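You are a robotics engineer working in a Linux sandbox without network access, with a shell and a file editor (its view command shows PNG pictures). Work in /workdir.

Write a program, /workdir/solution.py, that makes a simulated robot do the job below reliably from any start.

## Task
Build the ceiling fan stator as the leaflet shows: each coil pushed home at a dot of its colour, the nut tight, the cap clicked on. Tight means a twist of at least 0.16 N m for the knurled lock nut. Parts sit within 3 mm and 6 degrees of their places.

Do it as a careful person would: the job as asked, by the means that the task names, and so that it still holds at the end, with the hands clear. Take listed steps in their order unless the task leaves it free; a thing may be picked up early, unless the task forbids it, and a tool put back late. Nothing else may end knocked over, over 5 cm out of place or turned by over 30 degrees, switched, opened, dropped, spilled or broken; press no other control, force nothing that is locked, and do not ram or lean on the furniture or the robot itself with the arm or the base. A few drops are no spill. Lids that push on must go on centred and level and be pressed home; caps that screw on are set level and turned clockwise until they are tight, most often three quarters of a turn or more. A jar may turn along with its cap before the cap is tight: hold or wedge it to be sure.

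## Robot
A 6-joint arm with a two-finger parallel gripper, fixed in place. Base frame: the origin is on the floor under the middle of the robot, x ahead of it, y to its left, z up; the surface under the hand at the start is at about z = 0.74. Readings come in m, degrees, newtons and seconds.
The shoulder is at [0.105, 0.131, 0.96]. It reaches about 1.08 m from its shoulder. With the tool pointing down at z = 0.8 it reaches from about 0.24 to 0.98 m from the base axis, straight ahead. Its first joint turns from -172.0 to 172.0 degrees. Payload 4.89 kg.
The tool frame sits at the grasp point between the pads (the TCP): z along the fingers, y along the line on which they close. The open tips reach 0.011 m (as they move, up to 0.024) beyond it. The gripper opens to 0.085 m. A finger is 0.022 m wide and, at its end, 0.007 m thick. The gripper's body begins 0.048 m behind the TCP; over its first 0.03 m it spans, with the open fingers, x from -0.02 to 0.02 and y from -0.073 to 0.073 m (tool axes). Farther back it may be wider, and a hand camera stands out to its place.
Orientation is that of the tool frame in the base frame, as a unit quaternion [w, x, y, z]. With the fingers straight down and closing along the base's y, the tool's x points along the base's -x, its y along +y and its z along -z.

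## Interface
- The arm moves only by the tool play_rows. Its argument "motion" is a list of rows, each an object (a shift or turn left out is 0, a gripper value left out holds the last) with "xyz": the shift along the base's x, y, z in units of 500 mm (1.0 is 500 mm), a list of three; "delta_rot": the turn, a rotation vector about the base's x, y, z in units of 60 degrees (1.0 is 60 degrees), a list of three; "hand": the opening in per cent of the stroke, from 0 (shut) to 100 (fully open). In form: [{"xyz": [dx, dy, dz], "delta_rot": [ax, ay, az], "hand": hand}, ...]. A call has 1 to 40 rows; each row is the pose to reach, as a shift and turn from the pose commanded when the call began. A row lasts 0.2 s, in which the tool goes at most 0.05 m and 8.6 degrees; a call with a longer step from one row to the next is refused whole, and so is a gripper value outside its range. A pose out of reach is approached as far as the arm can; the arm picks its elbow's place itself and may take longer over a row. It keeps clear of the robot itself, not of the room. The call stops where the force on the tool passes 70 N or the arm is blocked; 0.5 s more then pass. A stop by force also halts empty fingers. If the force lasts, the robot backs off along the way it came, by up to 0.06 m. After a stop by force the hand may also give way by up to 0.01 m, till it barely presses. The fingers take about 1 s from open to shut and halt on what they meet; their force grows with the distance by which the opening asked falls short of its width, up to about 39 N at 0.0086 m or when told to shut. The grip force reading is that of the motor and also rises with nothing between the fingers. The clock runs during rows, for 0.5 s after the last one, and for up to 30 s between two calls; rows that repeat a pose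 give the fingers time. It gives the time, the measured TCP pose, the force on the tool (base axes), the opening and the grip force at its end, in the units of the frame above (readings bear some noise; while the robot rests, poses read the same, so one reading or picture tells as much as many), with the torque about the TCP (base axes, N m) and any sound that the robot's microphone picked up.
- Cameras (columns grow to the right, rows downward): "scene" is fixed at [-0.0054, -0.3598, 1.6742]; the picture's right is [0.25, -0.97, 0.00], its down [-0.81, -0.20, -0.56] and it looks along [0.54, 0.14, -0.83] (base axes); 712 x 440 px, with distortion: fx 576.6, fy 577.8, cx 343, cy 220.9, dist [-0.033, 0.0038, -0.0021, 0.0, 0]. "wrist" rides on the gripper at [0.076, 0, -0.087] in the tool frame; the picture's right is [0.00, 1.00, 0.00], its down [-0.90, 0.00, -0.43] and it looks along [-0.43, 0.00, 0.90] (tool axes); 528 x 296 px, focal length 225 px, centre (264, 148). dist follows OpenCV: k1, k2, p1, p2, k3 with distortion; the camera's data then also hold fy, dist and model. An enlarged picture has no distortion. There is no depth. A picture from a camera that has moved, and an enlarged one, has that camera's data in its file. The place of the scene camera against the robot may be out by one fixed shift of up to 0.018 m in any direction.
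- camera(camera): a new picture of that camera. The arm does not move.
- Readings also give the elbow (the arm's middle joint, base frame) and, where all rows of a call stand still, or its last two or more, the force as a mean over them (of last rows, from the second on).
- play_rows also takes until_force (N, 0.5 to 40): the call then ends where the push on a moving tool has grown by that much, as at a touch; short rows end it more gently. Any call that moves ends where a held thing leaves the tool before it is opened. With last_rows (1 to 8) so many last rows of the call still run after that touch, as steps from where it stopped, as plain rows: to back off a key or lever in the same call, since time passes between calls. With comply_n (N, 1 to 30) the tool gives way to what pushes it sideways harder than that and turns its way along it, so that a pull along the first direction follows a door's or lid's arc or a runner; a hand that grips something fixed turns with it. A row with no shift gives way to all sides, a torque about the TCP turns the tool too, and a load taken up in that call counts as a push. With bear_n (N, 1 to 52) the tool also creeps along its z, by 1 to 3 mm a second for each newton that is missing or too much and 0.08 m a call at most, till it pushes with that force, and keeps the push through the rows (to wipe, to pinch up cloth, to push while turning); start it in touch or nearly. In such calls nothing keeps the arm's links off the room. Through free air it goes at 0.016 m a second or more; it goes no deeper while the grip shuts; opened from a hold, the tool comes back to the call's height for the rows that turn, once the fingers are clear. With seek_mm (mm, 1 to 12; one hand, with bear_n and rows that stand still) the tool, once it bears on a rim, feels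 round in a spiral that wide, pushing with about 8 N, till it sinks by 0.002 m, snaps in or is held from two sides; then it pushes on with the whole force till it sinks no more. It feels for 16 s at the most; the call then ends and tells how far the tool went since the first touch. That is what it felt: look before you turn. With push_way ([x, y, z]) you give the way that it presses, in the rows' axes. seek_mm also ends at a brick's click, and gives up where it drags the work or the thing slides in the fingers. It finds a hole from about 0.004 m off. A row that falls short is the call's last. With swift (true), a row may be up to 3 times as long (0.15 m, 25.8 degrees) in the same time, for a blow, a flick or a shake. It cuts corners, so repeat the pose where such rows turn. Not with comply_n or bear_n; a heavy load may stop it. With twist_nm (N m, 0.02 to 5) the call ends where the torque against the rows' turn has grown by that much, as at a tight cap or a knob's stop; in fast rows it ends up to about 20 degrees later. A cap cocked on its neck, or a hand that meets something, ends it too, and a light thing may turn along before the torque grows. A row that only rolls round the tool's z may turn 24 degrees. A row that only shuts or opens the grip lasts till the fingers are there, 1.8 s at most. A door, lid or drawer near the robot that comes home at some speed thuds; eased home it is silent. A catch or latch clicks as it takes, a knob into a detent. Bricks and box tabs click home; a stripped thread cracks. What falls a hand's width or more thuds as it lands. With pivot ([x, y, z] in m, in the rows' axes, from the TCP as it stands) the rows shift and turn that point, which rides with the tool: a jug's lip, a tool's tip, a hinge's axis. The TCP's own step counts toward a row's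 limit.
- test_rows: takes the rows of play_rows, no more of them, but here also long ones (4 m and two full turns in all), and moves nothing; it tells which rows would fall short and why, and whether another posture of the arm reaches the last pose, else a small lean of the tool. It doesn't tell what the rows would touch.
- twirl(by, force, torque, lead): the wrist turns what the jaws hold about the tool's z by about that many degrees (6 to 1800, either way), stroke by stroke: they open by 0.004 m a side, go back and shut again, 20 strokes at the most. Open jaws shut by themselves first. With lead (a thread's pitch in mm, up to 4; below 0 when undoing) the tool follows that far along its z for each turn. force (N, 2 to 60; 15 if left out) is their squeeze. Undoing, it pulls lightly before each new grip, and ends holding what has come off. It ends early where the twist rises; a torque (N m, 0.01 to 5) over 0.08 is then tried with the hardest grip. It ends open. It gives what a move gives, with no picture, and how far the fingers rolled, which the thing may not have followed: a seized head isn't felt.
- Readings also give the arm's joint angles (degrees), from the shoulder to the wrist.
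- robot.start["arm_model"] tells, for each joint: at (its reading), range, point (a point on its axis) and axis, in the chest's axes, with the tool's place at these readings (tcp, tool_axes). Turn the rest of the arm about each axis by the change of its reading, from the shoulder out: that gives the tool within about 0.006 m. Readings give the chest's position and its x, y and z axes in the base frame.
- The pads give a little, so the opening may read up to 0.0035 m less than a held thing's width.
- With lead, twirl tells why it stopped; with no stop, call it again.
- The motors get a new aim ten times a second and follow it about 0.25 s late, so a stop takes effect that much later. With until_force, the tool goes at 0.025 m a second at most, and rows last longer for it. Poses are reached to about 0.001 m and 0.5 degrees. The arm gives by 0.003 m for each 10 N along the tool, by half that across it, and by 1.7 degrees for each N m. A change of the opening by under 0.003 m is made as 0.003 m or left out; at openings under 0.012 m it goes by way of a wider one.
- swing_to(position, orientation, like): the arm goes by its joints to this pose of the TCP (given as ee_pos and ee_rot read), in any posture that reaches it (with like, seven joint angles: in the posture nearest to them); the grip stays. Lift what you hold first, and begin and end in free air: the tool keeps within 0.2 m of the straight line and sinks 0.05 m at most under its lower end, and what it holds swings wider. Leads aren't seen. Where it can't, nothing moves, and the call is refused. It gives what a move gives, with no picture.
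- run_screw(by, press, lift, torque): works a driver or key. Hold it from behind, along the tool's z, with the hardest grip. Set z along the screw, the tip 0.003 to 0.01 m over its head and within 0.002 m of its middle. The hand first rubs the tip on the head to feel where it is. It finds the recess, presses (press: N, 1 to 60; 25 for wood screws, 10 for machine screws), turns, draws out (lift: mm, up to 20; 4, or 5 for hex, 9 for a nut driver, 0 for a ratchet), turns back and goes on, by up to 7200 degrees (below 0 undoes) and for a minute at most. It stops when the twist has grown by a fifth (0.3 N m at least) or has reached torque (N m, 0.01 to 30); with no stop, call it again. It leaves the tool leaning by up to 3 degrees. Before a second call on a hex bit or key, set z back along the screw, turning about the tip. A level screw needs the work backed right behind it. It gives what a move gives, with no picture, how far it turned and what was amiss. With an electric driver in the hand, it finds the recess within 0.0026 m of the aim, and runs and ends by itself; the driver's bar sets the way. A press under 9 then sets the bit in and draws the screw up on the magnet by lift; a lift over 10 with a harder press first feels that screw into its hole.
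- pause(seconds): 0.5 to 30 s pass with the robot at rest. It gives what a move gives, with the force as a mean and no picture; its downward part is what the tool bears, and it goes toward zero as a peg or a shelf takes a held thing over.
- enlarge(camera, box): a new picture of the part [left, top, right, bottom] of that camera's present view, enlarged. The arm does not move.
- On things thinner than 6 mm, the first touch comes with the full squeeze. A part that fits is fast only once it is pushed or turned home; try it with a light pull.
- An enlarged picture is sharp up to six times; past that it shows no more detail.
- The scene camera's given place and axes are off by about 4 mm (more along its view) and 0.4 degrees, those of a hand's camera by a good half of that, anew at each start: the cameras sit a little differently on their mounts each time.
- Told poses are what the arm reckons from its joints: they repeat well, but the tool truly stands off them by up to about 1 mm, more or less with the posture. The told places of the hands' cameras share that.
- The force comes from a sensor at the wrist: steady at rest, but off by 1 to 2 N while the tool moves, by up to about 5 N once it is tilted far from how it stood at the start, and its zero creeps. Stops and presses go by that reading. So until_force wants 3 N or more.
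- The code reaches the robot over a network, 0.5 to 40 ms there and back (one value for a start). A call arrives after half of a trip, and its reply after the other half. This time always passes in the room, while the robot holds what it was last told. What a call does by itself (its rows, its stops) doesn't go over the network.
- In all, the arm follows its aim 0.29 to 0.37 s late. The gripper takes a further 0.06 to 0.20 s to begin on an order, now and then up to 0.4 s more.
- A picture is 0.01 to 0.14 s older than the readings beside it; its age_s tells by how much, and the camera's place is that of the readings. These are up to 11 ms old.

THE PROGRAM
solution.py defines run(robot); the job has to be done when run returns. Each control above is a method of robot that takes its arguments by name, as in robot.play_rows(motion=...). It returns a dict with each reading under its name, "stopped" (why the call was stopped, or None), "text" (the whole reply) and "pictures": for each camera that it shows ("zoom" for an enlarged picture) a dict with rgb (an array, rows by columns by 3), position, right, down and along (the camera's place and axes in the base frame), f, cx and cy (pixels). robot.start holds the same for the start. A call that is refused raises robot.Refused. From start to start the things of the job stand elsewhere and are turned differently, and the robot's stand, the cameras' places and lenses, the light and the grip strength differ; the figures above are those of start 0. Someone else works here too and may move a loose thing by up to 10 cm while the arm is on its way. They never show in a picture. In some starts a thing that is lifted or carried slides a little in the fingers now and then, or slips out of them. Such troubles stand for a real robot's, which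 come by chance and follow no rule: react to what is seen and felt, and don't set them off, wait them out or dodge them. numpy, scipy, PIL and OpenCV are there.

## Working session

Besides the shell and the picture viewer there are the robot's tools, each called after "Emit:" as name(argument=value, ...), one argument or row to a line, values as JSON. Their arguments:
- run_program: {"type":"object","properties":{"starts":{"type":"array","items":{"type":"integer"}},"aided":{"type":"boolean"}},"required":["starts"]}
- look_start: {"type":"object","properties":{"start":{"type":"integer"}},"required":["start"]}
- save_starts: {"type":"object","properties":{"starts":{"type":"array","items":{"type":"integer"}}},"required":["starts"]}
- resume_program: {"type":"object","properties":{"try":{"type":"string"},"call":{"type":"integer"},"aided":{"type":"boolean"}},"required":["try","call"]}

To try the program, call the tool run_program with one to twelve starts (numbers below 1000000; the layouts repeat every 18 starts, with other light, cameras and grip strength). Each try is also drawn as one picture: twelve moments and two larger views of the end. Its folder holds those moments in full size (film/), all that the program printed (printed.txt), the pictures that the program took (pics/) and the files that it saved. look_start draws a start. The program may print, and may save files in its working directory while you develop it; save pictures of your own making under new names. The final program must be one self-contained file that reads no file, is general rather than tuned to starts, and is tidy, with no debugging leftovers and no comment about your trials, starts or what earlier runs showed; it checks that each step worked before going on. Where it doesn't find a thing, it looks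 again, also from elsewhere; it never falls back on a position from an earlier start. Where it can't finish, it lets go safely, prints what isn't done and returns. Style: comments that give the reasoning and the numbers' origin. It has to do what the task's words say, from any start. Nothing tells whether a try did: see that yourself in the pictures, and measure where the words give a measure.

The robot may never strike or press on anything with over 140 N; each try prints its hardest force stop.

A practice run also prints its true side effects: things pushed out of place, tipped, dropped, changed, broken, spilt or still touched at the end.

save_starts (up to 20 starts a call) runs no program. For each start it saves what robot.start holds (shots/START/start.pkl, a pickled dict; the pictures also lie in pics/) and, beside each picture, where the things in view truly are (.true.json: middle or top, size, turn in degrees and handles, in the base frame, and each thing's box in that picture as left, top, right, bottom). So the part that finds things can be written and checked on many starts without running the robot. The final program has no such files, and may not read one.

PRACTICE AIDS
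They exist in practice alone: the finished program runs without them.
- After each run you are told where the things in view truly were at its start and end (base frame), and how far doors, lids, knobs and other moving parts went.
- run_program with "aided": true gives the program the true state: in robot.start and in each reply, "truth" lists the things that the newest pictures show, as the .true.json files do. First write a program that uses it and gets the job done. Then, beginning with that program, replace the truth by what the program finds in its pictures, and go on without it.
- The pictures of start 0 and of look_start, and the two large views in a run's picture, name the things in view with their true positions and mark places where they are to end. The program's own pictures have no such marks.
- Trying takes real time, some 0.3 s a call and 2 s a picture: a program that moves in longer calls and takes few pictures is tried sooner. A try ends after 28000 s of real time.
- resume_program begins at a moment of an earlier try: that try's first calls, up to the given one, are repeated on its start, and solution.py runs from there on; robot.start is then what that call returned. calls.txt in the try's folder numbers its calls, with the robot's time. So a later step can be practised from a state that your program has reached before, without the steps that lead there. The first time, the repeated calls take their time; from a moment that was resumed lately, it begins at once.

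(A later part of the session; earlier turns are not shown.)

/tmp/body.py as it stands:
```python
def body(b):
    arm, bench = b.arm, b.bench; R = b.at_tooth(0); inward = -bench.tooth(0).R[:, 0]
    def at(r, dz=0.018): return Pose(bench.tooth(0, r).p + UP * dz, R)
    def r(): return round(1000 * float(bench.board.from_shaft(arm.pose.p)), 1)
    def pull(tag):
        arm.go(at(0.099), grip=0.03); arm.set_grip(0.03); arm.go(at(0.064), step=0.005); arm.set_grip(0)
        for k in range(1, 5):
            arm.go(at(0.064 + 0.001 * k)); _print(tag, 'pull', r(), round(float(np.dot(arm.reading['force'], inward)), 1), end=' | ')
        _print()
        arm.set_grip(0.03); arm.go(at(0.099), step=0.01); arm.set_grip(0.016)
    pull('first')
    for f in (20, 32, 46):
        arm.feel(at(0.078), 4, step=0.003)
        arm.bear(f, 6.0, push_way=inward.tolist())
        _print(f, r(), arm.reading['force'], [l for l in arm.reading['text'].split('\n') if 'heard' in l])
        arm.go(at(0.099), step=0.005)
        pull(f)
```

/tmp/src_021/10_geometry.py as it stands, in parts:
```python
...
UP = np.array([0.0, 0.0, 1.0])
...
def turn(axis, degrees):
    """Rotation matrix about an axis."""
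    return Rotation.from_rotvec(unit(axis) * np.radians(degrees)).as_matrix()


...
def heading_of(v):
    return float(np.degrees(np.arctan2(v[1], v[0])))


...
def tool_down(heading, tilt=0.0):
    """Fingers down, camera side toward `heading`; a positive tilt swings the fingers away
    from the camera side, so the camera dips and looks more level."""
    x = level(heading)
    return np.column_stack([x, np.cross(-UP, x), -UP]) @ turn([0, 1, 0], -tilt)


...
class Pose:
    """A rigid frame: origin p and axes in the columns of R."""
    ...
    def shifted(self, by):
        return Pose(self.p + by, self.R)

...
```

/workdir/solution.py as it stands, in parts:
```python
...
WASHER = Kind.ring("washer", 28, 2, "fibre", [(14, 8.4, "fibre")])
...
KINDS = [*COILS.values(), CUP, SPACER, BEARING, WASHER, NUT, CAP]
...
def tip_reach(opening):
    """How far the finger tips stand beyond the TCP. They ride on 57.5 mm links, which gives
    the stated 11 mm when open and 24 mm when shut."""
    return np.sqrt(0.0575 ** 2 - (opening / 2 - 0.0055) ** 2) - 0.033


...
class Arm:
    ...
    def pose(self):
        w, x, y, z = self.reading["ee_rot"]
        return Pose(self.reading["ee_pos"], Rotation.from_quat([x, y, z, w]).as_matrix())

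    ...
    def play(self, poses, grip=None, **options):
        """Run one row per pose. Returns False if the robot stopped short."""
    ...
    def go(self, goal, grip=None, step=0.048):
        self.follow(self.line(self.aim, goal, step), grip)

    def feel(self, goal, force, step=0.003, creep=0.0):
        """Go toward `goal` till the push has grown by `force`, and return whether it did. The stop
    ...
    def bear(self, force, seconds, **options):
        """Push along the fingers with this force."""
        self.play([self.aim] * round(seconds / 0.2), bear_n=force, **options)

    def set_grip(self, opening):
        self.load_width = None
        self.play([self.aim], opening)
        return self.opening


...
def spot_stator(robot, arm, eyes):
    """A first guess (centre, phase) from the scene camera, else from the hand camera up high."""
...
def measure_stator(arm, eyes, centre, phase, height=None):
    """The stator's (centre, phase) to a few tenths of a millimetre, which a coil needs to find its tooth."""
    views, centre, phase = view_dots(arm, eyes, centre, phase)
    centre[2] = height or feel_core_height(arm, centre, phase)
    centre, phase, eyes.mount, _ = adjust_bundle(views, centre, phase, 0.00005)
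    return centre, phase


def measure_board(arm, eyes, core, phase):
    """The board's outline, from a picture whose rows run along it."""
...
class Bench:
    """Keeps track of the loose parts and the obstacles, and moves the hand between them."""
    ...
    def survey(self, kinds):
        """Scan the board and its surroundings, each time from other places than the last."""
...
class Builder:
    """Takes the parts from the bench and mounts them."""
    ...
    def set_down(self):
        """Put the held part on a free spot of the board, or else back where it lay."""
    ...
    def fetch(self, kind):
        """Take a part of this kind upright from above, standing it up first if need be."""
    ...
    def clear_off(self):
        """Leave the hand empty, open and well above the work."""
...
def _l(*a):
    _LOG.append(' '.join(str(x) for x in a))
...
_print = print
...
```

```bash
cd /workdir && cat dev/wrap.py dev/inject.py dev/resume.py dev/rec.py; grep '^\* ' runs/024_start66/log.txt | tail -60 | cut -c1-220
```

```text
# ======================= development wrapper (not part of the final file)
import pickle, time, traceback
_run = run
_SKIP = ('clock','ee_pos','ee_rot','force','wrist_torque','opening','grip_force','joint angles','elbow','chest position','chest axes',"joints allow a turn about the tool's z of",'truth','mean force')
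_LOG = []; _REC = []; _S = {'truth': [], 'n': 0, 'clock': 0}
def _l(*a):
    _LOG.append(' '.join(str(x) for x in a))
def _r(x, n=1, k=1000): return np.round(np.asarray(x) * k, n).tolist()
class _Robot:
    def __init__(s, r): s.r = r; s.start = r.start; s.Refused = r.Refused
    def __getattr__(s, name):
        f = getattr(s.r, name)
        def call(**kw):
            _S['n'] += 1
            try: r = f(**kw)
            except s.Refused as e: _l('#%d' % _S['n'], name, 'REFUSED', e); raise
            _S['clock'] = r.get('clock', _S['clock'])
            if name in ('camera', 'enlarge'):
                _S['truth'] = r.get('truth', []); _l('#%d' % _S['n'], name)
                _REC.append(('pic', _S['n'], list(r['pictures'].values())[0], _S['truth']))
            else:
                o = {k: v for k, v in kw.items() if k != 'motion'}
                _l('#%d' % _S['n'], r['clock'], name[:5], len(kw.get('motion', ())), o or '', r['ee_pos'], r['force'], r['wrist_torque'][2], r['opening'], r['grip_force'], [l[:110] for l in r['text'].split('\n') if l.split(':')[0] not in _SKIP] or '')
            return r
        return call
def _hook(owner, name, after):
    f = getattr(owner, name) if not isinstance(owner, dict) else owner[name]
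    def g(*a, **k):
        t = time.process_time(); r = f(*a, **k); after(r, time.process_time() - t, *a); return r
    if isinstance(owner, dict): owner[name] = g
    else: setattr(owner, name, g)
def _near(p):
    T = [t for t in _S['truth'] if np.linalg.norm(np.array(t['centre']) - p) < .02 and 'core' not in t['name']]
    return [(t['name'], _r(p - np.array(t['centre'])), t['yaw'], t['tilt']) for t in T[:1]]
def _part(p): return p and '%s %s tilt %.0f yaw %.0f q %.2f rest %d' % (p.kind.name, _r(p.pose.p, 3, 1), np.degrees(np.arccos(np.clip(p.pose.R[2, 2] if p.kind is CAP else abs(p.pose.R[2, 2]), -1, 1))), heading_of(p.pose.R[:, 0]), p.quality, p.resting)
def _ex(r, t, b, guess):
    _l('* examine', _part(guess), '->', _part(r), r and _near(r.pose.p), '%.1fs' % t); _REC.append(('examine', _S['n'], guess.kind.name, guess.pose.p, r and (r.pose.p, r.pose.R, r.quality, r.resting), b.cloud.astype(np.float32)[np.linalg.norm(b.cloud - guess.pose.p, axis=1) < .3]))
def _sv(r, t, b, kinds):
    _l('* survey %.1fs cloud' % t, len(b.cloud), 'board', _r(b.board.low), _r(b.board.high)); [_l('   ', _part(p)) for p in sorted(b.parts, key=lambda p: (p.kind.name, -p.quality))]
    _REC.append(('survey', _S['n'], b.cloud.astype(np.float32), b.board.core, b.phase, b.eyes.mount, heading_of(b.board.frame.R[:, 0]), b.board.low, b.board.high, b.eyes.wood))
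def _sl(r, t, b):
    P = b.arm.pose; T = [t for t in _S['truth'] if np.linalg.norm(np.array(t['centre']) - P.to_world(b.grasp.in_hand.p)) < .02 and 'core' not in t['name']]
    _l('* load', b.grasp.kind.name, _r(r), [(_r(P.to_local(t['centre']) - b.grasp.in_hand.p), t['tilt']) for t in T[:1]])
    _REC.append(('load', _S['n'], b.grasp.kind.name, (P.p, P.R), (b.grasp.in_hand.p, b.grasp.in_hand.R), (b.grasp.in_hand.p + UP * r, b.grasp.in_hand.R)))
_pick = Builder.pick
def _pk(b, part, g):
    ob = b.bench.obstacles(without=part)
    _l('* pick', part.kind.name, 'final', g.final, 'tilt %.0f' % np.degrees(np.arcsin(-g.pose.R[2, 0])), 'w', _r(g.width), 'open', _r(g.opening), 'gap', _r(ob.approach_gap(g.pose, g.opening, -1)), 'skew %.0f lean %.0f' % (g.pinch.skew, np.degrees(np.arcsin(g.pose.R[2, 1]))), 'then %.0f' % g.set_down_plan()[1], 'roll %.0f' % b.arm.kinematics.roll_of(g.pose))
    return _pick(b, part, g)
Builder.pick = _pk
_hook(Bench, 'examine', _ex); _hook(Bench, 'survey', _sv); _hook(Builder, 'see_load', _sl)
_hook(Builder, 'touch', lambda r, t, *a: _l('* touch', a[1].name, a[2:], _r(r), a[0].clicked))
_hook(Builder, 'holds_twist', lambda r, t, *a: _l('* twist', r))
_hook(Builder, 'mount_coil', lambda r, t, b, n: _l('* MOUNTED', n, _r(b.coil_shift)))
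_hook(globals(), 'plan_set_down', lambda r, t, *a: _l('* set_down', r and _r(r.p, 3, 1), '%.1fs' % t))
_hook(globals(), 'measure_stator', lambda r, t, a, e, *x: _l('* stator', _r(r[0]), round(r[1], 2), _r(e.mount, 2)))
_letgo = Builder.let_go
def _lg(b, by):
    if b.grasp.kind.is_round and hasattr(b.robot, 'camera'): _l('* let go', b.grasp.kind.name, _r(b.arm.pose.to_world(b.grasp.in_hand.p) - b.core - UP * b.grasp.kind.half[2]))
    return _letgo(b, by)
Builder.let_go = _lg
_print = print
def print(*a): _print(_S['n'], *[str(x)[:90] for x in a]); _l('* PRINT', *a)
def run(robot):
    try: _run(_Robot(robot))
    except BaseException: _l(traceback.format_exc()); _print(traceback.format_exc()[-600:])
    finally:
        try:
            P = robot.camera(camera='scene'); T = P.get('truth', []); sv = [r for r in _REC if r[0] == 'survey'][0]
            _l('* END', [(t['name'][:3], round(1000 * float(np.linalg.norm((np.array(t['centre']) - sv[3])[:2])), 1), round(1000 * float(t['centre'][2] - sv[3][2]), 1), t['tilt']) for t in T])
        except BaseException: pass
        open('log.txt', 'w').write('\n'.join(_LOG) + '\n'); pickle.dump(_REC, open('rec.pkl', 'wb'))


# ======================= practice only: drop the load now and then, to exercise the recovery
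_RNG = [None]; _INJ = {'left': None, 'b': None, 'count': {}}
_pk0 = Builder.pick
def _pk1(b, part, g):
    if _RNG[0] is None: _RNG[0] = np.random.default_rng(int(abs(b.core[0] * 1e7 + b.core[1] * 1e6)) + SEED)
    n = _INJ['count'].get(part.kind.name, 0); _INJ['b'] = b
    p = (P_RING if part.kind.is_round else P_COIL) if n < 1 + (not part.kind.is_round) else 0
    _INJ['left'] = int(_RNG[0].integers(1, 60 if part.kind.is_round else 45)) if _RNG[0].random() < p else None
    return _pk0(b, part, g)
Builder.pick = _pk1
_ga = _Robot.__getattr__
def _ga1(s, name):
    call = _ga(s, name)
    if name != 'play_rows': return call
    def f(**kw):
        b, rows = _INJ['b'], kw['motion']
        if _INJ['left'] is None or not b.arm.load_width or 'bear_n' in kw: return call(**kw)
        if _INJ['left'] >= len(rows):
            _INJ['left'] -= len(rows); return call(**kw)
        i, _INJ['left'] = _INJ['left'], None
        at = b.arm.aim.p + 0.5 * np.array(rows[i]['xyz'])
        if b.bench.board.from_shaft(at) < 0.1 and at[2] < b.core[2] + 0.04 or 'until_force' in kw and at[2] < b.core[2]: return call(**kw)
        name = b.grasp.kind.name; _INJ['count'][name] = _INJ['count'].get(name, 0) + 1
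        wide = 100 * (b.arm.opening + 0.008) / OPEN
        call(motion=rows[:i] + [dict(rows[i], hand=wide)] * 3)
        r = dict(call(motion=[{'hand': 0}])); r['stopped'] = 'held thing left (injected)'
        _l('* INJECT', name, 'from shaft %.0f' % (1000 * b.bench.board.from_shaft(at)), 'z %.3f' % at[2], _r(at, 3, 1))
        return r
    return f
_Robot.__getattr__ = _ga1
# python3 dev/resume.py 014_start4 body.py  -> solution.py for resume_program; body defines body(b)
import sys,os; sys.path.insert(0,'/workdir/dev')
os.system('/workdir/build.sh dev')
from rec import *
run,body=sys.argv[1:3]
R=pickle.load(open(f'/workdir/runs/{run}/rec.pkl','rb'))
_,_,cloud,core,phase,mount,hd,low,high,wood=[r for r in R if r[0]=='survey'][0]
st=pickle.load(open('/workdir/shots/0/start.pkl','rb'))
L=lambda a: np.asarray(a,float).tolist()
big=np.round(cloud[(cloud[:,2]>0.79)&(np.linalg.norm((cloud-core)[:,:2],axis=1)>.1)][::4].astype(float),3)
src=open('/workdir/solution.py').read()+f'''
_ARM = {dict((k,(L(v) if not isinstance(v,str) else v)) for k,v in st['arm_model'].items() if k in ('point','axis','tcp','tool_axes'))!r}
def _run(robot):
    robot.start = dict(robot.start); robot.start.setdefault('arm_model', _ARM)
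    robot.start['pictures'] = robot.camera(camera='wrist')['pictures']
    b = Builder(robot); b.core = np.array({L(core)}); b.eyes.mount = np.array({L(mount)}); b.eyes.wood = np.array({L(wood)})
    b.arm.grip = b.arm.opening; b.arm.aim_sure = False
    b.bench = Bench(b.arm, b.eyes, Board(b.core, {hd}, {L(low)}, {L(high)}), {phase})
    b.bench.cloud = np.array({big.tolist()})
    _REC.append(('survey', 0, b.bench.cloud, b.core, b.bench.phase, b.eyes.mount, {hd}, b.bench.board.low, b.bench.board.high, b.eyes.wood))
    body(b)
'''+open(body).read()
open('/workdir/solution.py','w').write(src)
import sys; sys.path.insert(0,'/workdir/dev')
import pickle, glob
from sol import *; from data import *
KN={k.name:k for k in KINDS}
def load(run):
    R=pickle.load(open(glob.glob(f'/workdir/runs/{run}/rec.pkl')[0],'rb'))
    sv=[r for r in R if r[0]=='survey']
    if not sv: return R,None,None,None
    _,_,cloud,core,phase,mount,hd,low,high,wood=sv[0]
    return R,Board(core,hd,low,high),mount,wood
def outline(im,view,kind,pose,col,k=1,off=(0,0)):
    h=kind.half
    if kind.is_round:
        a=np.linspace(0,2*np.pi,40); L=[np.c_[h[0]*np.cos(a),h[0]*np.sin(a),np.full(40,z)] for z in (h[2],-h[2])]
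    else: L=[np.array([[x,-1,-1],[x,1,-1],[x,1,1],[x,-1,1],[x,-1,-1]])*h for x in (1,-1)]
    for l in L:
        q=(view.project(pose.to_world(l))-off+.5)*k-.5
        cv2.polylines(im,[np.rint(q*16).astype(np.int32)],False,col,1,cv2.LINE_AA,4)
    return im
def loads(run):
    R,board,mount,wood=load(run); out=[]
    for i,r in enumerate(R):
        if r[0]=='load':
            pic=[x for x in R[:i] if x[0]=='pic'][-1]
            out.append((r[1],KN[r[2]],Pose(*r[3]),Pose(*r[4]),Pose(*r[5]),View(pic[2],mount,board,wood,[Part(KN[r[2]],Pose(*r[3])*Pose(*r[4]),1,True)]),pic[3]))
    return out
* touch joint cup (10,) 0.0 False
* touch joint cup () 0.3 False
* examine spacer [0.551, -0.47, 0.762] tilt 0 yaw -180 q 0.48 rest 1 -> spacer [0.55, -0.47, 0.762] tilt 0 yaw 180 q 0.53 rest 1 [('shaft spacer', [-0.7, -0.2, -0.1], -120.0, 0)] 0.7s
* pick spacer final True tilt -0 w 23.0 open 35.0 gap 8.1 skew 0 lean 0 then 0 roll 5
* let go spacer [-0.1, 0.3, 3.0]
* touch spacer () -0.9 False
* examine bearing [0.527, -0.528, 0.757] tilt 0 yaw 179 q 0.63 rest 1 -> bearing [0.527, -0.528, 0.757] tilt 0 yaw 180 q 0.78 rest 1 [('shaft bearing', [-0.1, 0.2, 0.4], -149.0, 0)] 0.8s
* pick bearing final True tilt -0 w 35.0 open 47.0 gap 4.1 skew 0 lean 0 then -0 roll 106
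* INJECT bearing from shaft 0 z 0.858 [0.7, -0.276, 0.858]
* let go bearing [-0.2, -0.1, 16.3]
* touch bearing (30,) 27.4 False
* touch bearing () 1.7 False
* touch bearing (36,) 1.6 False
* touch bearing () -0.3 False
* examine washer [0.499, -0.449, 0.763] tilt 0 yaw 0 q 0.83 rest 1 -> washer [0.498, -0.449, 0.763] tilt 0 yaw -180 q 0.85 rest 1 [('fibre washer', [-0.8, 0.0, -0.1], -135.0, 0)] 0.6s
* pick washer final True tilt -0 w 28.0 open 40.0 gap 5.5 skew 0 lean -0 then -0 roll 2
* INJECT washer from shaft 153 z 0.854 [0.584, -0.376, 0.854]
* PRINT Trying again: the part slipped out of the fingers
* let go washer [-116.0, -99.9, 16.2]
* examine washer [0.595, -0.421, 0.753] tilt 0 yaw 18 q 0.55 rest 1 -> washer [0.594, -0.421, 0.753] tilt 0 yaw -100 q 0.82 rest 1 [('fibre washer', [0.1, 0.4, -0.1], 170.0, 180)] 0.6s
* pick washer final True tilt -0 w 28.0 open 40.0 gap 2.2 skew 0 lean -0 then 0 roll -5
* PRINT Trying again: the fingers did not close on the washer
* examine washer [0.594, -0.421, 0.753] tilt 0 yaw -100 q 0.82 rest 1 -> washer [0.596, -0.42, 0.753] tilt 0 yaw -180 q 0.80 rest 1 [('fibre washer', [-0.2, 0.6, -0.1], 162.0, 180)] 0.7s
* pick washer final True tilt 0 w 28.0 open 40.0 gap 2.2 skew 0 lean 0 then 0 roll 26
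* PRINT Trying again: the fingers did not close on the washer
* examine washer [0.596, -0.42, 0.753] tilt 0 yaw -180 q 0.80 rest 1 -> washer [0.596, -0.422, 0.753] tilt 0 yaw -0 q 0.79 rest 1 [('fibre washer', [0.2, 0.2, -0.1], 172.0, 180)] 0.6s
* pick washer final True tilt -0 w 28.0 open 40.0 gap 2.2 skew 0 lean 0 then 0 roll -35
* PRINT Trying again: the fingers did not close on the washer
* examine washer [0.596, -0.422, 0.753] tilt 0 yaw -0 q 0.79 rest 1 -> washer [0.595, -0.429, 0.753] tilt 0 yaw -180 q 0.77 rest 1 [('fibre washer', [-0.5, 0.2, -0.1], 175.0, 180)] 0.7s
* pick washer final True tilt -0 w 28.0 open 40.0 gap 2.2 skew 0 lean 0 then -0 roll 55
* PRINT Trying again: the fingers did not close on the washer
* examine washer [0.595, -0.429, 0.753] tilt 0 yaw -180 q 0.77 rest 1 -> washer [0.598, -0.43, 0.753] tilt 0 yaw -180 q 0.80 rest 1 [('fibre washer', [-0.2, 0.1, -0.1], -179.0, 180)] 0.6s
* pick washer final True tilt 0 w 28.0 open 40.0 gap 2.2 skew 0 lean -0 then -0 roll -65
* PRINT Trying again: the fingers did not close on the washer
* examine washer [0.598, -0.43, 0.753] tilt 0 yaw -180 q 0.80 rest 1 -> washer [0.601, -0.437, 0.753] tilt 0 yaw 0 q 0.76 rest 1 [('fibre washer', [0.5, 0.8, -0.1], 173.0, 180)] 0.7s
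* pick washer final True tilt -0 w 28.0 open 40.0 gap 2.2 skew 0 lean 0 then 0 roll -5
* PRINT Trying again: the fingers did not close on the washer
* examine washer [0.601, -0.437, 0.753] tilt 0 yaw 0 q 0.76 rest 1 -> washer [0.598, -0.439, 0.753] tilt 0 yaw 40 q 0.82 rest 1 [('fibre washer', [-0.5, -0.3, -0.1], 171.0, 180)] 0.6s
* pick washer final True tilt -0 w 28.0 open 40.0 gap 2.2 skew 0 lean 0 then 0 roll 25
* PRINT Trying again: the fingers did not close on the washer
* examine washer [0.598, -0.439, 0.753] tilt 0 yaw 40 q 0.82 rest 1 -> washer [0.602, -0.44, 0.753] tilt 0 yaw -0 q 0.81 rest 1 [('fibre washer', [-0.1, 0.5, -0.1], 172.0, 180)] 0.7s
* pick washer final True tilt -0 w 28.0 open 40.0 gap 2.2 skew 0 lean -0 then -0 roll -35
* PRINT Trying again: the fingers did not close on the washer
* examine washer [0.602, -0.44, 0.753] tilt 0 yaw -0 q 0.81 rest 1 -> washer [0.601, -0.444, 0.753] tilt 0 yaw -180 q 0.78 rest 1 [('fibre washer', [-0.0, 0.1, -0.1], 175.0, 180)] 0.7s
* pick washer final True tilt -0 w 28.0 open 40.0 gap 2.2 skew 0 lean 0 then -0 roll 55
* PRINT Trying again: the fingers did not close on the washer
* examine washer [0.601, -0.444, 0.753] tilt 0 yaw -180 q 0.78 rest 1 -> washer [0.606, -0.446, 0.753] tilt 0 yaw 0 q 0.79 rest 1 [('fibre washer', [-0.2, 0.3, -0.1], 179.0, 180)] 0.7s
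* pick washer final True tilt -0 w 28.0 open 40.0 gap 2.2 skew 0 lean -0 then -0 roll -65
* PRINT Trying again: the fingers did not close on the washer
* examine washer [0.606, -0.446, 0.753] tilt 0 yaw 0 q 0.79 rest 1 -> washer [0.608, -0.452, 0.753] tilt 0 yaw -180 q 0.77 rest 1 [('fibre washer', [-0.3, -0.1, -0.1], 172.0, 180)] 0.7s
* pick washer final True tilt -0 w 28.0 open 40.0 gap 2.2 skew 0 lean -0 then 0 roll -5
* PRINT Trying again: the fingers did not close on the washer
* examine washer [0.608, -0.452, 0.753] tilt 0 yaw -180 q 0.77 rest 1 -> washer [0.604, -0.456, 0.753] tilt 0 yaw -0 q 0.78 rest 1 [('fibre washer', [-0.1, 0.6, -0.1], 169.0, 180)] 0.7s
* pick washer final True tilt -0 w 28.0 open 40.0 gap 2.2 skew 0 lean -0 then -0 roll 24
* PRINT Trying again: the fingers did not close on the washer
* examine washer [0.604, -0.456, 0.753] tilt 0 yaw -0 q 0.78 rest 1 -> washer [0.612, -0.455, 0.753] tilt 0 yaw -180 q 0.76 rest 1 [('fibre washer', [-0.2, -0.0, -0.1], 173.0, 180)] 0.7s
* pick washer final True tilt -0 w 28.0 open 40.0 gap 2.2 skew 0 lean 0 then 0 roll -35
* PRINT Trying again: the fingers did not close on the washer
* PRINT Gave up: the fingers did not close on the washer. Not done: washer, nut, cap, last check
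* END [('red', 59.3, -6.6, 0), ('red', 59.5, -6.6, 0), ('yel', 58.7, -6.6, 0), ('yel', 58.9, -6.6, 0), ('blu', 59.0, -6.6, 0), ('blu', 59.2, -6.6, 0), ('red', 59.3, -6.6, 0), ('red', 59.1, -6.6, 0), ('yel', 58.7, -6.6, 0
```

```bash
cd /workdir && for s in 66 61 52; do echo == $s; grep -A8 '^\* pick washer' runs/024_start$s/log.txt | grep -v 'enlarge\|examine' | cut -c1-200 | sed -n 10,45p; done; echo; grep '^\* \|^#' runs/020*/log.txt | cut -c1-170 | grep -v enlarge | head -80
```

```text
== 66
--
* pick washer final True tilt -0 w 28.0 open 40.0 gap 2.2 skew 0 lean -0 then 0 roll -5
#605 1007.2 play_ 3  [0.6133, -0.2805, 0.9256] [-0.2, 0.2, -0.2] 0.0 0.0853 0.1 
#606 1009.4 play_ 8  [0.594, -0.4205, 0.9257] [-0.1, 0.0, -0.4] 0.01 0.0403 0.1 
#607 1011.2 play_ 6  [0.5939, -0.4209, 0.8088] [-0.3, 0.4, -0.2] 0.01 0.0403 0.0 
#608 1013.8 play_ 7 {'until_force': 5} [0.594, -0.4207, 0.7742] [-0.7, -0.1, 1.3] 0.03 0.0403 0.1 ['stopped in row 7: the force on the tool changed by as much as was asked; the commanded pose now lies
#609 1015.3 play_ 1  [0.5945, -0.421, 0.7777] [-0.7, 1.2, 6.7] 0.03 0.0 30.2 
#610 1017.2 play_ 1  [0.5944, -0.4209, 0.7778] [-0.1, 0.1, -0.4] 0.0 0.04 0.1 
#611 1018.4 play_ 3  [0.5943, -0.4206, 0.8087] [-0.1, -0.3, -0.2] 0.0 0.04 0.0 
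* PRINT Trying again: the fingers did not close on the washer
--
* pick washer final True tilt 0 w 28.0 open 40.0 gap 2.2 skew 0 lean 0 then 0 roll 26
#624 1034.0 play_ 3  [0.6699, -0.3012, 0.9256] [0.2, 0.3, -0.7] 0.0 0.0853 0.1 
#625 1036.4 play_ 9  [0.5957, -0.4201, 0.9257] [0.2, 0.1, -0.2] 0.02 0.04 0.1 
#626 1038.2 play_ 6  [0.5957, -0.4202, 0.8089] [0.1, -0.2, -0.3] 0.02 0.04 0.0 
#627 1040.2 play_ 7 {'until_force': 5} [0.5958, -0.4205, 0.7743] [0.2, -0.2, 0.3] 0.01 0.04 0.1 
#628 1041.8 play_ 1  [0.5957, -0.4204, 0.7773] [-1.9, -0.4, 7.9] 0.03 0.0 29.6 
#629 1043.6 play_ 1  [0.5957, -0.4203, 0.7774] [0.0, -0.1, -0.5] 0.0 0.04 0.0 
#630 1044.8 play_ 3  [0.5956, -0.4202, 0.8084] [0.0, 0.2, -0.6] 0.0 0.04 0.0 
* PRINT Trying again: the fingers did not close on the washer
--
* pick washer final True tilt -0 w 28.0 open 40.0 gap 2.2 skew 0 lean 0 then 0 roll -35
#643 1060.2 play_ 3  [0.7307, -0.3775, 0.9258] [0.3, -0.2, -0.9] 0.01 0.0853 0.1 
#644 1062.6 play_ 9  [0.5959, -0.4213, 0.9256] [0.0, -0.3, -0.6] 0.0 0.0403 0.0 
#645 1064.4 play_ 6  [0.5959, -0.4216, 0.8087] [0.4, -0.2, -0.4] 0.0 0.0403 0.1 
#646 1066.4 play_ 7 {'until_force': 5} [0.5958, -0.4217, 0.7744] [0.0, -0.1, -0.4] 0.02 0.0403 0.1 
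#647 1068.0 play_ 1  [0.5965, -0.4216, 0.7775] [-0.4, 1.5, 7.8] 0.0 0.0 29.8 
#648 1070.0 play_ 1  [0.5964, -0.4215, 0.7775] [0.0, 0.1, -0.4] 0.0 0.04 0.0 
#649 1071.2 play_ 3  [0.5964, -0.4217, 0.8094] [-0.1, 0.3, -0.6] 0.01 0.04 0.1 
* PRINT Trying again: the fingers did not close on the washer
--
* pick washer final True tilt -0 w 28.0 open 40.0 gap 2.2 skew 0 lean 0 then -0 roll 55
#662 1086.7 play_ 3  [0.6143, -0.2812, 0.9262] [-0.2, -0.1, -0.8] 0.0 0.085 0.0 
#663 1090.2 play_ 15  [0.5945, -0.4287, 0.9259] [0.2, 0.2, -0.5] 0.0 0.04 0.0 
#664 1092.0 play_ 6  [0.5947, -0.4289, 0.809] [-0.1, -0.1, -0.5] 0.01 0.04 0.1 
#665 1094.0 play_ 7 {'until_force': 5} [0.595, -0.4289, 0.7742] [-0.2, -0.1, 1.3] 0.03 0.04 0.0 
== 61
--
* pick washer final True tilt -0 w 28.0 open 40.0 gap 2.2 skew 0 lean 0 then 0 roll 5
#688 1158.8 play_ 3  [0.5693, -0.3329, 0.9259] [0.2, -0.8, 0.5] -0.02 0.0851 0.1 
#689 1161.5 play_ 10  [0.5524, -0.4735, 0.926] [0.4, -0.1, 0.8] -0.02 0.0409 0.1 
#690 1163.3 play_ 6  [0.5529, -0.4729, 0.8094] [0.4, -0.5, 0.8] -0.01 0.0409 0.1 
#691 1165.4 play_ 7 {'until_force': 5} [0.5529, -0.4738, 0.7746] [0.8, -0.4, 2.4] 0.0 0.0409 0.1 
#692 1167.1 play_ 1  [0.5523, -0.4739, 0.7782] [-1.2, -1.1, 8.6] -0.01 0.0 25.3 
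#693 1169.0 play_ 1  [0.5523, -0.4736, 0.7783] [0.4, -0.4, 0.7] -0.01 0.04 0.0 
#694 1170.2 play_ 3  [0.5524, -0.4734, 0.8093] [0.8, -0.5, 0.5] -0.02 0.04 0.0 
* PRINT Trying again: the fingers did not close on the washer
--
* pick washer final True tilt -0 w 28.0 open 40.0 gap 2.2 skew 0 lean -0 then -0 roll -25
#707 1186.8 play_ 3  [0.6278, -0.3538, 0.9259] [0.1, -0.6, 0.1] -0.01 0.0848 0.2 
#708 1188.7 play_ 5  [0.5548, -0.472, 0.9261] [0.5, -0.7, 0.3] -0.01 0.04 0.1 
#709 1190.5 play_ 6  [0.5546, -0.4713, 0.8089] [0.3, -0.5, 0.8] 0.0 0.04 0.1 
#710 1192.6 play_ 7 {'until_force': 5} [0.5547, -0.4712, 0.7747] [-0.1, -0.2, 1.9] 0.01 0.04 0.7 
#711 1194.2 play_ 1  [0.5547, -0.4713, 0.778] [-0.7, 1.4, 9.8] -0.02 0.0 25.4 
#712 1196.1 play_ 1  [0.5546, -0.4712, 0.7781] [0.4, -0.5, 0.5] -0.02 0.04 0.1 
#713 1197.4 play_ 3  [0.5545, -0.4713, 0.8097] [0.7, -0.5, 0.0] -0.03 0.04 0.0 
* PRINT Trying again: the fingers did not close on the washer
--
* pick washer final True tilt -0 w 28.0 open 40.0 gap 2.2 skew 0 lean 0 then 0 roll 34
#726 1214.2 play_ 3  [0.6891, -0.4279, 0.9258] [0.6, -0.5, 0.2] -0.03 0.0851 0.2 
#727 1216.1 play_ 6  [0.5489, -0.4807, 0.9261] [0.5, -0.5, 0.2] -0.02 0.0403 0.0 
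#728 1217.9 play_ 6  [0.5487, -0.4812, 0.8092] [0.4, -0.6, 0.9] -0.01 0.0403 0.1 
#729 1220.0 play_ 7 {'until_force': 5} [0.5486, -0.481, 0.7749] [0.6, -0.6, 2.0] -0.03 0.0403 0.2 
#730 1221.7 play_ 1  [0.5486, -0.4815, 0.7782] [-0.8, 0.0, 8.6] -0.02 0.0 25.1 
#731 1223.8 play_ 1  [0.5486, -0.4813, 0.7782] [0.6, -0.7, 0.8] -0.02 0.04 0.0 
#732 1225.0 play_ 3  [0.5487, -0.481, 0.8094] [0.5, -0.4, 0.3] -0.03 0.04 0.1 
* PRINT Trying again: the fingers did not close on the washer
--
* pick washer final True tilt -0 w 28.0 open 40.0 gap 2.2 skew 0 lean -0 then -0 roll -56
#745 1243.0 play_ 3  [0.5665, -0.3413, 0.9259] [0.5, -0.6, 0.4] -0.04 0.0851 0.0 
#746 1244.7 play_ 5  [0.5489, -0.4832, 0.9259] [0.4, -0.3, 0.7] -0.02 0.04 0.1 
#747 1246.6 play_ 6  [0.5492, -0.4827, 0.809] [0.1, -0.7, 1.0] -0.01 0.04 0.0 
#748 1248.6 play_ 7 {'until_force': 5} [0.5495, -0.4827, 0.7747] [0.3, 0.1, 2.9] -0.01 0.04 0.1 
== 52
--
* pick washer final True tilt -0 w 28.0 open 40.0 gap 2.2 skew 0 lean -0 then -0 roll -32
#722 1164.4 play_ 3  [0.5695, -0.1979, 0.9251] [0.0, -0.9, 0.3] 0.01 0.0853 0.1 
#723 1166.1 play_ 5  [0.5519, -0.3382, 0.9249] [-0.4, 0.4, -0.3] 0.0 0.04 0.0 
#724 1167.9 play_ 6  [0.5521, -0.3378, 0.8089] [-0.6, 0.2, 0.2] 0.03 0.04 0.0 
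#725 1170.2 play_ 7 {'until_force': 5} [0.5518, -0.3377, 0.7747] [-0.1, 0.3, 0.8] 0.01 0.04 0.3 ['stopped in row 7: the force on the tool changed by as much as was asked; the commanded pose now lies o
#726 1171.8 play_ 1  [0.5521, -0.3375, 0.7778] [-0.4, 2.2, 7.9] 0.02 0.0 20.7 
#727 1173.8 play_ 1  [0.5519, -0.3375, 0.778] [0.1, 0.1, -0.1] 0.01 0.04 0.1 
#728 1175.0 play_ 3  [0.5524, -0.3375, 0.8084] [-0.3, 0.8, -0.3] 0.0 0.04 0.2 
#729 1176.2 play_ 3  [0.5513, -0.338, 0.8086] [-0.4, 0.5, -0.6] -0.01 0.04 0.1 
--
* pick washer final True tilt -0 w 28.0 open 40.0 gap 2.2 skew 0 lean -0 then -0 roll -3
#742 1192.2 play_ 3  [0.6265, -0.2184, 0.925] [-0.1, -0.1, -0.1] 0.01 0.0853 0.0 
#743 1194.0 play_ 6  [0.5495, -0.3469, 0.9253] [-0.3, 0.1, -0.2] 0.0 0.04 0.1 
#744 1195.8 play_ 6  [0.5499, -0.3465, 0.8084] [-0.1, 0.0, -0.5] 0.03 0.04 0.1 
#745 1198.2 play_ 7 {'until_force': 5} [0.5502, -0.3468, 0.7744] [-0.7, 0.1, -0.1] 0.01 0.04 0.0 ['stopped in row 7: the force on the tool changed by as much as was asked; the commanded pose now lies 
#746 1199.8 play_ 1  [0.5504, -0.3469, 0.7777] [-1.0, 1.2, 8.4] 0.01 0.0 20.9 
#747 1201.6 play_ 1  [0.5503, -0.3468, 0.7777] [-0.1, -0.1, 0.5] 0.01 0.04 0.2 
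#748 1202.9 play_ 3  [0.5499, -0.3455, 0.8084] [-0.5, 0.0, -0.2] -0.01 0.04 0.2 
#749 1204.1 play_ 3  [0.5498, -0.3469, 0.8084] [0.1, 0.3, -0.6] -0.01 0.04 0.0 
--
* pick washer final True tilt 0 w 28.0 open 40.0 gap 2.2 skew 0 lean 0 then 0 roll 27
#762 1220.2 play_ 3  [0.6841, -0.3031, 0.9255] [0.2, 0.0, -0.6] 0.03 0.0848 0.0 
#763 1221.8 play_ 5  [0.5549, -0.3426, 0.9252] [0.0, -0.1, -0.1] 0.02 0.0405 0.0 
#764 1223.7 play_ 6  [0.555, -0.3424, 0.8086] [-0.3, -0.3, 0.6] 0.01 0.0405 0.1 
#765 1225.7 play_ 7 {'until_force': 5} [0.5549, -0.3428, 0.7743] [-0.7, 0.3, 1.4] 0.02 0.0405 0.2 
#766 1227.1 play_ 1  [0.5552, -0.3427, 0.7778] [-1.8, 1.4, 10.7] -0.01 0.0 21.1 
#767 1229.0 play_ 1  [0.555, -0.3426, 0.7779] [-0.5, 0.1, 0.1] 0.0 0.04 0.0 
#768 1230.2 play_ 3  [0.5546, -0.3426, 0.8084] [-0.9, 0.3, 0.0] 0.0 0.04 0.0 
* PRINT Trying again: the fingers did not close on the washer
--
* pick washer final True tilt -0 w 28.0 open 40.0 gap 2.2 skew 0 lean 0 then 0 roll 58
#781 1247.8 play_ 3  [0.5714, -0.2026, 0.925] [-0.1, -0.3, -0.7] 0.0 0.0848 0.1 
#782 1251.4 play_ 15  [0.5605, -0.341, 0.926] [-0.4, 0.5, -0.4] 0.02 0.0395 0.0 
#783 1253.2 play_ 6  [0.5606, -0.3412, 0.8087] [-0.1, 0.1, 0.3] 0.01 0.0395 0.0 
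#784 1255.2 play_ 7 {'until_force': 5} [0.5606, -0.3412, 0.7743] [-0.7, 0.2, 2.8] 0.01 0.0395 0.1 

runs/020_start2/log.txt:#1 3.3 play_ 12  [0.6866, -0.1998, 1.0405] [-0.4, -0.2, -0.1] -0.02 0.0853 0.1 
runs/020_start2/log.txt:#3 6.0 play_ 10  [0.7358, -0.2113, 0.9136] [-0.1, 0.2, 0.2] -0.01 0.0853 0.0 
runs/020_start2/log.txt:#5 7.9 play_ 6  [0.6434, -0.1901, 0.9707] [0.4, -1.3, -0.2] 0.03 0.0853 0.1 
runs/020_start2/log.txt:#7 10.7 play_ 11  [0.7108, -0.2297, 0.9622] [-0.5, -0.4, -0.8] -0.02 0.0853 0.0 
runs/020_start2/log.txt:#9 13.4 play_ 10  [0.6372, -0.1875, 0.932] [0.0, -1.1, 0.5] 0.01 0.0 25.3 
runs/020_start2/log.txt:#10 14.9 play_ 4  [0.6367, -0.188, 0.8466] [-0.7, -1.1, 0.7] 0.0 0.0 24.9 
runs/020_start2/log.txt:#11 17.1 play_ 10 {'until_force': 4} [0.6366, -0.188, 0.8407] [-0.1, -0.3, 0.8] 0.01 0.0 24.9 ['stopped in row 9: the force on the tool changed by
runs/020_start2/log.txt:#12 19.0 play_ 6 {'bear_n': 5} [0.6366, -0.188, 0.8407] [-0.4, -0.2, 3.3] -0.01 0.0 25.0 
runs/020_start2/log.txt:#13 20.4 play_ 4  [0.6376, -0.1876, 0.9303] [-0.8, -0.1, -0.8] -0.01 0.0 24.8 
runs/020_start2/log.txt:#14 21.7 play_ 3  [0.6365, -0.1879, 0.9314] [-0.3, -0.6, 0.5] 0.0 0.0 25.3 
runs/020_start2/log.txt:* stator [700.9, -204.8, 816.5] 45.49 [2.1, -4.27, 0.12, 0.61, -4.75, -1.74]
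runs/020_start2/log.txt:#15 24.0 play_ 8  [0.6809, -0.1855, 1.1773] [-0.8, -0.1, -0.4] -0.02 0.0853 0.0 
runs/020_start2/log.txt:#16 camera
runs/020_start2/log.txt:#17 26.8 play_ 10  [0.3991, -0.3304, 1.0168] [-0.6, -0.9, 0.0] -0.01 0.0853 0.0 
runs/020_start2/log.txt:#19 28.3 play_ 4  [0.4236, -0.276, 1.0169] [-0.8, -1.3, -0.2] 0.0 0.0853 0.1 
runs/020_start2/log.txt:#21 32.3 play_ 7  [0.5419, -0.4712, 1.017] [-0.4, -0.5, -0.5] -0.01 0.0853 0.1 
runs/020_start2/log.txt:#23 33.8 play_ 4  [0.5665, -0.4163, 1.017] [-0.6, -1.5, -0.6] 0.01 0.0853 0.0 
runs/020_start2/log.txt:#25 38.5 play_ 7  [0.7376, -0.2705, 1.0166] [-0.8, -0.7, -0.6] 0.0 0.0853 0.0 
runs/020_start2/log.txt:#27 39.9 play_ 4  [0.7625, -0.2162, 1.0169] [-0.7, -0.5, -0.4] 0.0 0.0853 0.0 
runs/020_start2/log.txt:#29 51.2 play_ 7  [0.6199, -0.0762, 1.0164] [-0.5, -0.3, 0.6] 0.01 0.0853 0.0 
runs/020_start2/log.txt:#31 52.7 play_ 4  [0.5947, -0.1309, 1.0168] [0.4, 0.3, 0.7] 0.0 0.0853 0.0 
runs/020_start2/log.txt:#33 60.3 play_ 10  [0.8164, 0.1236, 1.0163] [-1.0, -1.1, 0.7] 0.0 0.0853 0.0 
runs/020_start2/log.txt:#35 61.8 play_ 4  [0.7909, 0.0688, 1.0168] [-0.3, -1.0, 0.2] 0.0 0.0853 0.0 
runs/020_start2/log.txt:#37 68.3 play_ 6  [0.9389, -0.0075, 1.0156] [-1.0, -1.4, 0.2] 0.02 0.0853 0.1 
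runs/020_start2/log.txt:#39 69.8 play_ 4  [0.9141, -0.0624, 1.0152] [0.2, -0.3, 0.7] -0.02 0.0853 0.1 
runs/020_start2/log.txt:* survey 29.2s cloud 16029 board [-312.0, -125.0] [308.0, 165.0]
runs/020_start2/log.txt:#41 78.3 play_ 14  [0.5166, -0.4048, 0.93] [-0.1, -0.7, 0.8] -0.01 0.0853 0.1 
runs/020_start2/log.txt:#43 79.8 play_ 4  [0.516, -0.3546, 0.9301] [-2.2, -0.7, 0.0] -0.01 0.0853 0.1 
runs/020_start2/log.txt:#45 81.6 play_ 5  [0.5151, -0.2397, 0.9299] [-1.1, -0.8, 1.0] 0.0 0.0853 0.0 
runs/020_start2/log.txt:* examine washer [0.499, -0.379, 0.764] tilt 0 yaw 180 q 0.85 rest 1 -> washer [0.499, -0.379, 0.764] tilt 0 yaw -180 q 0.83 rest 1 [('fibre washe
runs/020_start2/log.txt:* pick washer final True tilt -0 w 28.0 open 40.0 gap 12.0 skew 0 lean 0 then -0 roll 6
runs/020_start2/log.txt:#47 84.9 play_ 10  [0.4987, -0.3788, 0.9264] [-0.8, -0.3, 0.0] -0.01 0.0405 0.0 
runs/020_start2/log.txt:#48 86.7 play_ 6  [0.4992, -0.3788, 0.8195] [-0.6, -0.5, 0.2] 0.0 0.0405 0.0 
runs/020_start2/log.txt:#49 88.8 play_ 7 {'until_force': 5} [0.4993, -0.3792, 0.7847] [0.3, 0.1, -0.1] 0.01 0.0405 0.2 
runs/020_start2/log.txt:#50 90.0 play_ 1  [0.4993, -0.3792, 0.7849] [0.2, -0.1, 0.6] 0.02 0.0269 34.5 
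runs/020_start2/log.txt:#51 91.5 play_ 4  [0.4993, -0.379, 0.8197] [-0.7, -0.3, 0.0] 0.0 0.0269 34.8 
runs/020_start2/log.txt:* set_down [0.562, -0.189, 0.775] 7.3s
runs/020_start2/log.txt:#52 100.1 play_ 3  [0.4991, -0.3791, 0.8285] [-0.8, -1.2, -0.7] -0.02 0.0269 35.3 
runs/020_start2/log.txt:#53 102.6 play_ 9  [0.5613, -0.1892, 0.8282] [-1.1, -1.1, -0.1] 0.0 0.0269 35.3 
runs/020_start2/log.txt:#54 104.0 play_ 4  [0.5615, -0.1892, 0.7948] [-0.3, -0.8, 0.0] 0.01 0.0269 35.1 
runs/020_start2/log.txt:#55 106.9 play_ 12 {'until_force': 3.5} [0.5616, -0.1895, 0.7766] [-0.2, -1.0, 0.9] 0.0 0.0269 35.2 ['stopped in row 12: the force on the tool cha
runs/020_start2/log.txt:* let go washer [-139.4, 15.3, -61.8]
runs/020_start2/log.txt:#56 108.2 play_ 1  [0.5616, -0.1895, 0.7765] [-0.4, -0.8, 0.5] 0.0 0.0394 0.2 
runs/020_start2/log.txt:#57 109.6 play_ 4  [0.5614, -0.1894, 0.8117] [-0.9, 0.0, -0.7] -0.02 0.0394 0.1 
runs/020_start2/log.txt:#58 110.8 play_ 3  [0.5624, -0.1892, 0.8113] [-0.1, -0.3, 0.3] -0.01 0.0394 0.1 
runs/020_start2/log.txt:#59 112.8 play_ 6  [0.5619, -0.1891, 0.9266] [-0.1, 0.4, 0.3] -0.02 0.0394 0.0 
runs/020_start2/log.txt:#60 114.4 play_ 5  [0.5791, -0.1647, 0.9264] [-1.1, -1.2, -0.4] -0.01 0.0853 0.1 
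runs/020_start2/log.txt:#61 115.7 play_ 3  [0.5793, -0.1646, 0.9223] [-0.1, -0.8, -0.4] 0.0 0.0853 0.0 
runs/020_start2/log.txt:#63 117.0 play_ 3  [0.5793, -0.1648, 0.9263] [-0.2, 0.5, -0.7] -0.01 0.0853 0.0 
runs/020_start2/log.txt:#64 118.4 play_ 4  [0.5796, -0.2145, 0.9265] [-1.2, -1.0, 0.5] -0.01 0.0853 0.1 
runs/020_start2/log.txt:#65 119.7 play_ 3  [0.5796, -0.2145, 0.9222] [-0.9, -0.5, -0.1] 0.01 0.0853 0.1 
runs/020_start2/log.txt:#67 121.0 play_ 3  [0.5795, -0.2144, 0.9263] [-0.3, -0.4, 0.4] -0.01 0.0853 0.1 
runs/020_start2/log.txt:#68 122.6 play_ 5  [0.5804, -0.3296, 0.9257] [-1.7, -0.2, 0.4] -0.01 0.0853 0.1 
runs/020_start2/log.txt:#69 123.8 play_ 3  [0.5804, -0.3295, 0.9218] [-0.4, -0.6, 0.9] 0.0 0.0853 0.0 
runs/020_start2/log.txt:* examine washer [0.561, -0.189, 0.756] tilt 0 yaw 71 q 1.00 rest 1 -> washer [0.56, -0.19, 0.754] tilt 0 yaw 0 q 0.76 rest 1 [('fibre washer', [0
runs/020_start2/log.txt:#71 125.8 play_ 3  [0.5806, -0.3293, 0.9265] [-0.2, 0.0, -0.3] -0.03 0.0853 0.1 
runs/020_start2/log.txt:#72 127.7 play_ 6  [0.5604, -0.1896, 0.9261] [-0.4, -0.9, 0.4] -0.01 0.0401 0.0 
runs/020_start2/log.txt:#73 129.5 play_ 6  [0.5608, -0.1899, 0.8101] [-0.1, -1.6, 0.4] -0.01 0.0401 0.0 
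runs/020_start2/log.txt:#74 131.9 play_ 7 {'until_force': 5} [0.5607, -0.1897, 0.7755] [-0.6, -0.5, 0.4] 0.01 0.0401 0.6 ['stopped in row 7: the force on the tool changed
runs/020_start2/log.txt:#75 133.2 play_ 1  [0.5606, -0.19, 0.7768] [-1.5, -2.2, 4.1] -0.02 0.0265 0.9 
runs/020_start2/log.txt:#76 134.4 play_ 3  [0.5604, -0.19, 0.7871] [0.6, -0.9, 0.6] 0.0 0.0258 0.1 
runs/020_start2/log.txt:#77 137.1 play_ 10  [0.5604, -0.1899, 0.8094] [-0.4, -0.6, -0.2] 0.0 0.0258 0.1 
runs/020_start2/log.txt:#78 camera
runs/020_start2/log.txt:#79 140.3 play_ 12 {'until_force': 4} [0.5605, -0.1892, 0.7768] [-0.3, -1.3, 0.8] 0.0 0.0258 0.1 ['stopped in row 12: the force on the tool change
runs/020_start2/log.txt:#80 141.3 play_ 1  [0.5605, -0.1892, 0.7768] [-0.4, -1.1, 0.2] 0.0 0.0401 0.0 
runs/020_start2/log.txt:#81 142.6 play_ 3  [0.5602, -0.19, 0.8094] [-0.1, 0.2, -0.1] 0.0 0.0401 0.0 
runs/020_start2/log.txt:#82 143.8 play_ 3  [0.5601, -0.1891, 0.8094] [-0.7, -0.8, -1.1] -0.01 0.0401 0.1 
runs/020_start2/log.txt:#83 145.8 play_ 6  [0.5598, -0.1894, 0.9265] [-0.7, -0.9, 0.1] -0.01 0.0401 0.1 
runs/020_start2/log.txt:#84 147.6 play_ 6  [0.5774, -0.1642, 0.9267] [-0.3, -0.5, 0.2] -0.01 0.0853 0.0 
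runs/020_start2/log.txt:#85 148.8 play_ 3  [0.5774, -0.1644, 0.9204] [-0.2, -1.2, 0.2] 0.02 0.0853 0.1 
runs/020_start2/log.txt:#87 150.2 play_ 3  [0.5774, -0.1646, 0.9263] [-0.5, -0.6, -0.2] -0.02 0.0853 0.0 
runs/020_start2/log.txt:#88 151.6 play_ 4  [0.5777, -0.2142, 0.9268] [-0.8, 0.6, 0.1] -0.01 0.0853 0.1 
runs/020_start2/log.txt:#89 152.8 play_ 3  [0.5775, -0.2144, 0.9198] [0.4, -0.3, 0.3] 0.0 0.0853 0.0 
runs/020_start2/log.txt:#91 154.2 play_ 3  [0.5777, -0.2143, 0.9264] [-0.4, -0.4, 0.1] -0.01 0.0853 0.1 
runs/020_start2/log.txt:#92 155.8 play_ 5  [0.5783, -0.3297, 0.9264] [-0.5, -0.2, -0.5] 0.0 0.0853 0.0 
runs/020_start2/log.txt:#93 157.1 play_ 3  [0.5785, -0.3297, 0.9203] [-0.5, -0.5, 0.3] 0.0 0.0853 0.1 
runs/020_start2/log.txt:* examine washer [0.56, -0.19, 0.754] tilt 0 yaw 0 q 0.76 rest 1 -> washer [0.559, -0.189, 0.754] tilt 0 yaw 180 q 0.76 rest 1 [('fibre washer', [
runs/020_start2/log.txt:#95 159.0 play_ 3  [0.5786, -0.3297, 0.9264] [0.0, -0.6, -0.1] -0.02 0.0853 0.1 
runs/020_start2/log.txt:#96 160.8 play_ 6  [0.5588, -0.189, 0.9263] [-0.4, -1.0, -0.1] 0.0 0.0323 0.0 
runs/020_start2/log.txt:#97 162.7 play_ 6  [0.5587, -0.1889, 0.8099] [-0.3, -0.2, 0.7] 0.0 0.0323 0.1 
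```

```bash
cd /workdir
cat build.sh; cat > dev/exp_w.py <<'E'

def _where(b, near):
    arm = b.arm
    arm.go(Pose(np.r_[near[:2], b.bench.board.top + 0.06], arm.aim.R), grip=0.05)
    T = [t for t in b.robot.camera(camera='wrist')['truth'] if 'washer' in t['name']]
    return np.array(T[0]['centre']) if T else None

def _try(b, name, p, heading, opening=0.04, press=0.0, tilt=0, steps=(0,), hover=None, bear=0, pics=False, lean=0, off=0.0):
    arm, top = b.arm, b.bench.board.top
    R = tool_down(heading, tilt) @ turn((1, 0, 0), lean)
    # lowest pad corner over the washer's middle
    corner = np.array([0.011 * np.sign(-R[2, 0]) * (abs(tilt) > 1), 0, tip_reach(0.028)])
    at = Pose(np.r_[p[:2], top] - R @ corner + R[:, 0] * (1, 1, 0) * off, R)
    arm.go(at.shifted(UP * 0.02), grip=opening)
    arm.feel(at.shifted(-UP * 0.004), 4, step=0.003, creep=0.008)
    z0 = arm.pose.p[2]
    if hover is not None:
        arm.go(Pose(np.r_[at.p[:2], z0 + 0.006], R)); arm.go(Pose(np.r_[at.p[:2], z0 + hover], R), step=0.002)
    if press: arm.play([arm.aim.shifted(-UP * press * s) for s in (.33, .66, 1, 1)])
    if bear: arm.bear(bear, 2.0)
    out = [(round(1000 * (arm.pose.p[2] - z0), 1), arm.reading['force'][2])]
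    for s in steps:
        if bear: arm.play([arm.aim] * 6, s, bear_n=bear)
        else: arm.set_grip(s)
        out.append((round(1000 * arm.opening, 1), arm.reading['grip_force'], round(1000 * (arm.pose.p[2] - z0), 1), arm.reading['force'][2]))
        if pics: b.robot.enlarge(camera='wrist', box=[200, 130, 328, 202])
    arm.play([Pose(arm.pose.p + UP * h, R) for h in (.002, .005, .01, .015, .015, .015)])
    held = arm.opening > 0.02 and arm.reading['grip_force'] > 3
    _l('* TRY', name, 'HELD' if held else 'no', 'z0 %.1f' % (1000 * (z0 - top)), out, round(1000 * arm.opening, 1))
    _print(name, held)
    if held:
        arm.feel(at, 3.5, step=0.002)
    arm.set_grip(0.045)
    arm.go(arm.aim.shifted(UP * 0.02))

def _run(robot):
    b = Builder(robot); arm = b.arm
    b.core, phase = measure_stator(arm, b.eyes, *spot_stator(robot, arm, b.eyes))
    b.bench = Bench(arm, b.eyes, measure_board(arm, b.eyes, b.core, phase), phase)
    b.bench.survey(KINDS)
    b.fetch(WASHER); b.set_down()
    p = b.bench.parts[-1].pose.p
    h0 = heading_of(-p)
    for i, (name, kw) in enumerate(METHODS):
        p = _where(b, p)
        if p is None: break
        try: _try(b, name, p, h0 + (0, 25, -25, 50, -50)[i % 5], **kw)
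        except Trouble as e: _l('* TRY', name, 'trouble', e)
    b.clear_off()
E
cat > /tmp/m1.py <<'E'
METHODS = [('step', dict(steps=(.034, .030, .027, .024, .021, .015), pics=True)), ('hoverstep', dict(hover=.0018, steps=(.034, .030, .027, .024, .021), pics=True))] + [
 ('base', {}), ('press4', dict(press=.004, opening=.034)), ('press8', dict(press=.008, opening=.034)), ('hover', dict(hover=.001, opening=.034)),
 ('tilt-20', dict(tilt=-20, opening=.034, press=.002)), ('tilt-45', dict(tilt=-45, opening=.034, press=.002)), ('gentle', dict(press=.004, opening=.034, steps=(.029, .024)))] * 3
E
./build.sh dev && cat dev/exp_w.py /tmp/m1.py >> solution.py && grep -n "def tool_down" -A8 src/10_geometry.py
```

```text
#!/bin/bash
# ./build.sh -> final file;  ./build.sh dev -> with logging wrapper;  ./build.sh dev P_COIL P_RING SEED -> also injected drops
cd /workdir; cat src/*.py > dev/sol.py; cp dev/sol.py solution.py
[ "$1" = dev ] && cat dev/wrap.py >> solution.py
[ -n "$2" ] && { cat dev/inject.py >> solution.py; echo "P_COIL, P_RING, SEED = $2, $3, $4" >> solution.py; }
python3 -m pyflakes dev/sol.py 2>/dev/null; python3 -c "import sys; sys.path.insert(0,'/workdir'); import solution"
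34:def tool_down(heading, tilt=0.0):
35-    """Fingers down, camera side toward `heading`; a positive tilt swings the fingers away
36-    from the camera side, so the camera dips and looks more level."""
37-    x = level(heading)
38-    return np.column_stack([x, np.cross(-UP, x), -UP]) @ turn([0, 1, 0], -tilt)
39-
40-
41-def frame_on(z, hint=(1.0, 0.3, 0.1)):
42-    """A rotation matrix whose third column is z and whose first is nearest to `hint`."""
```

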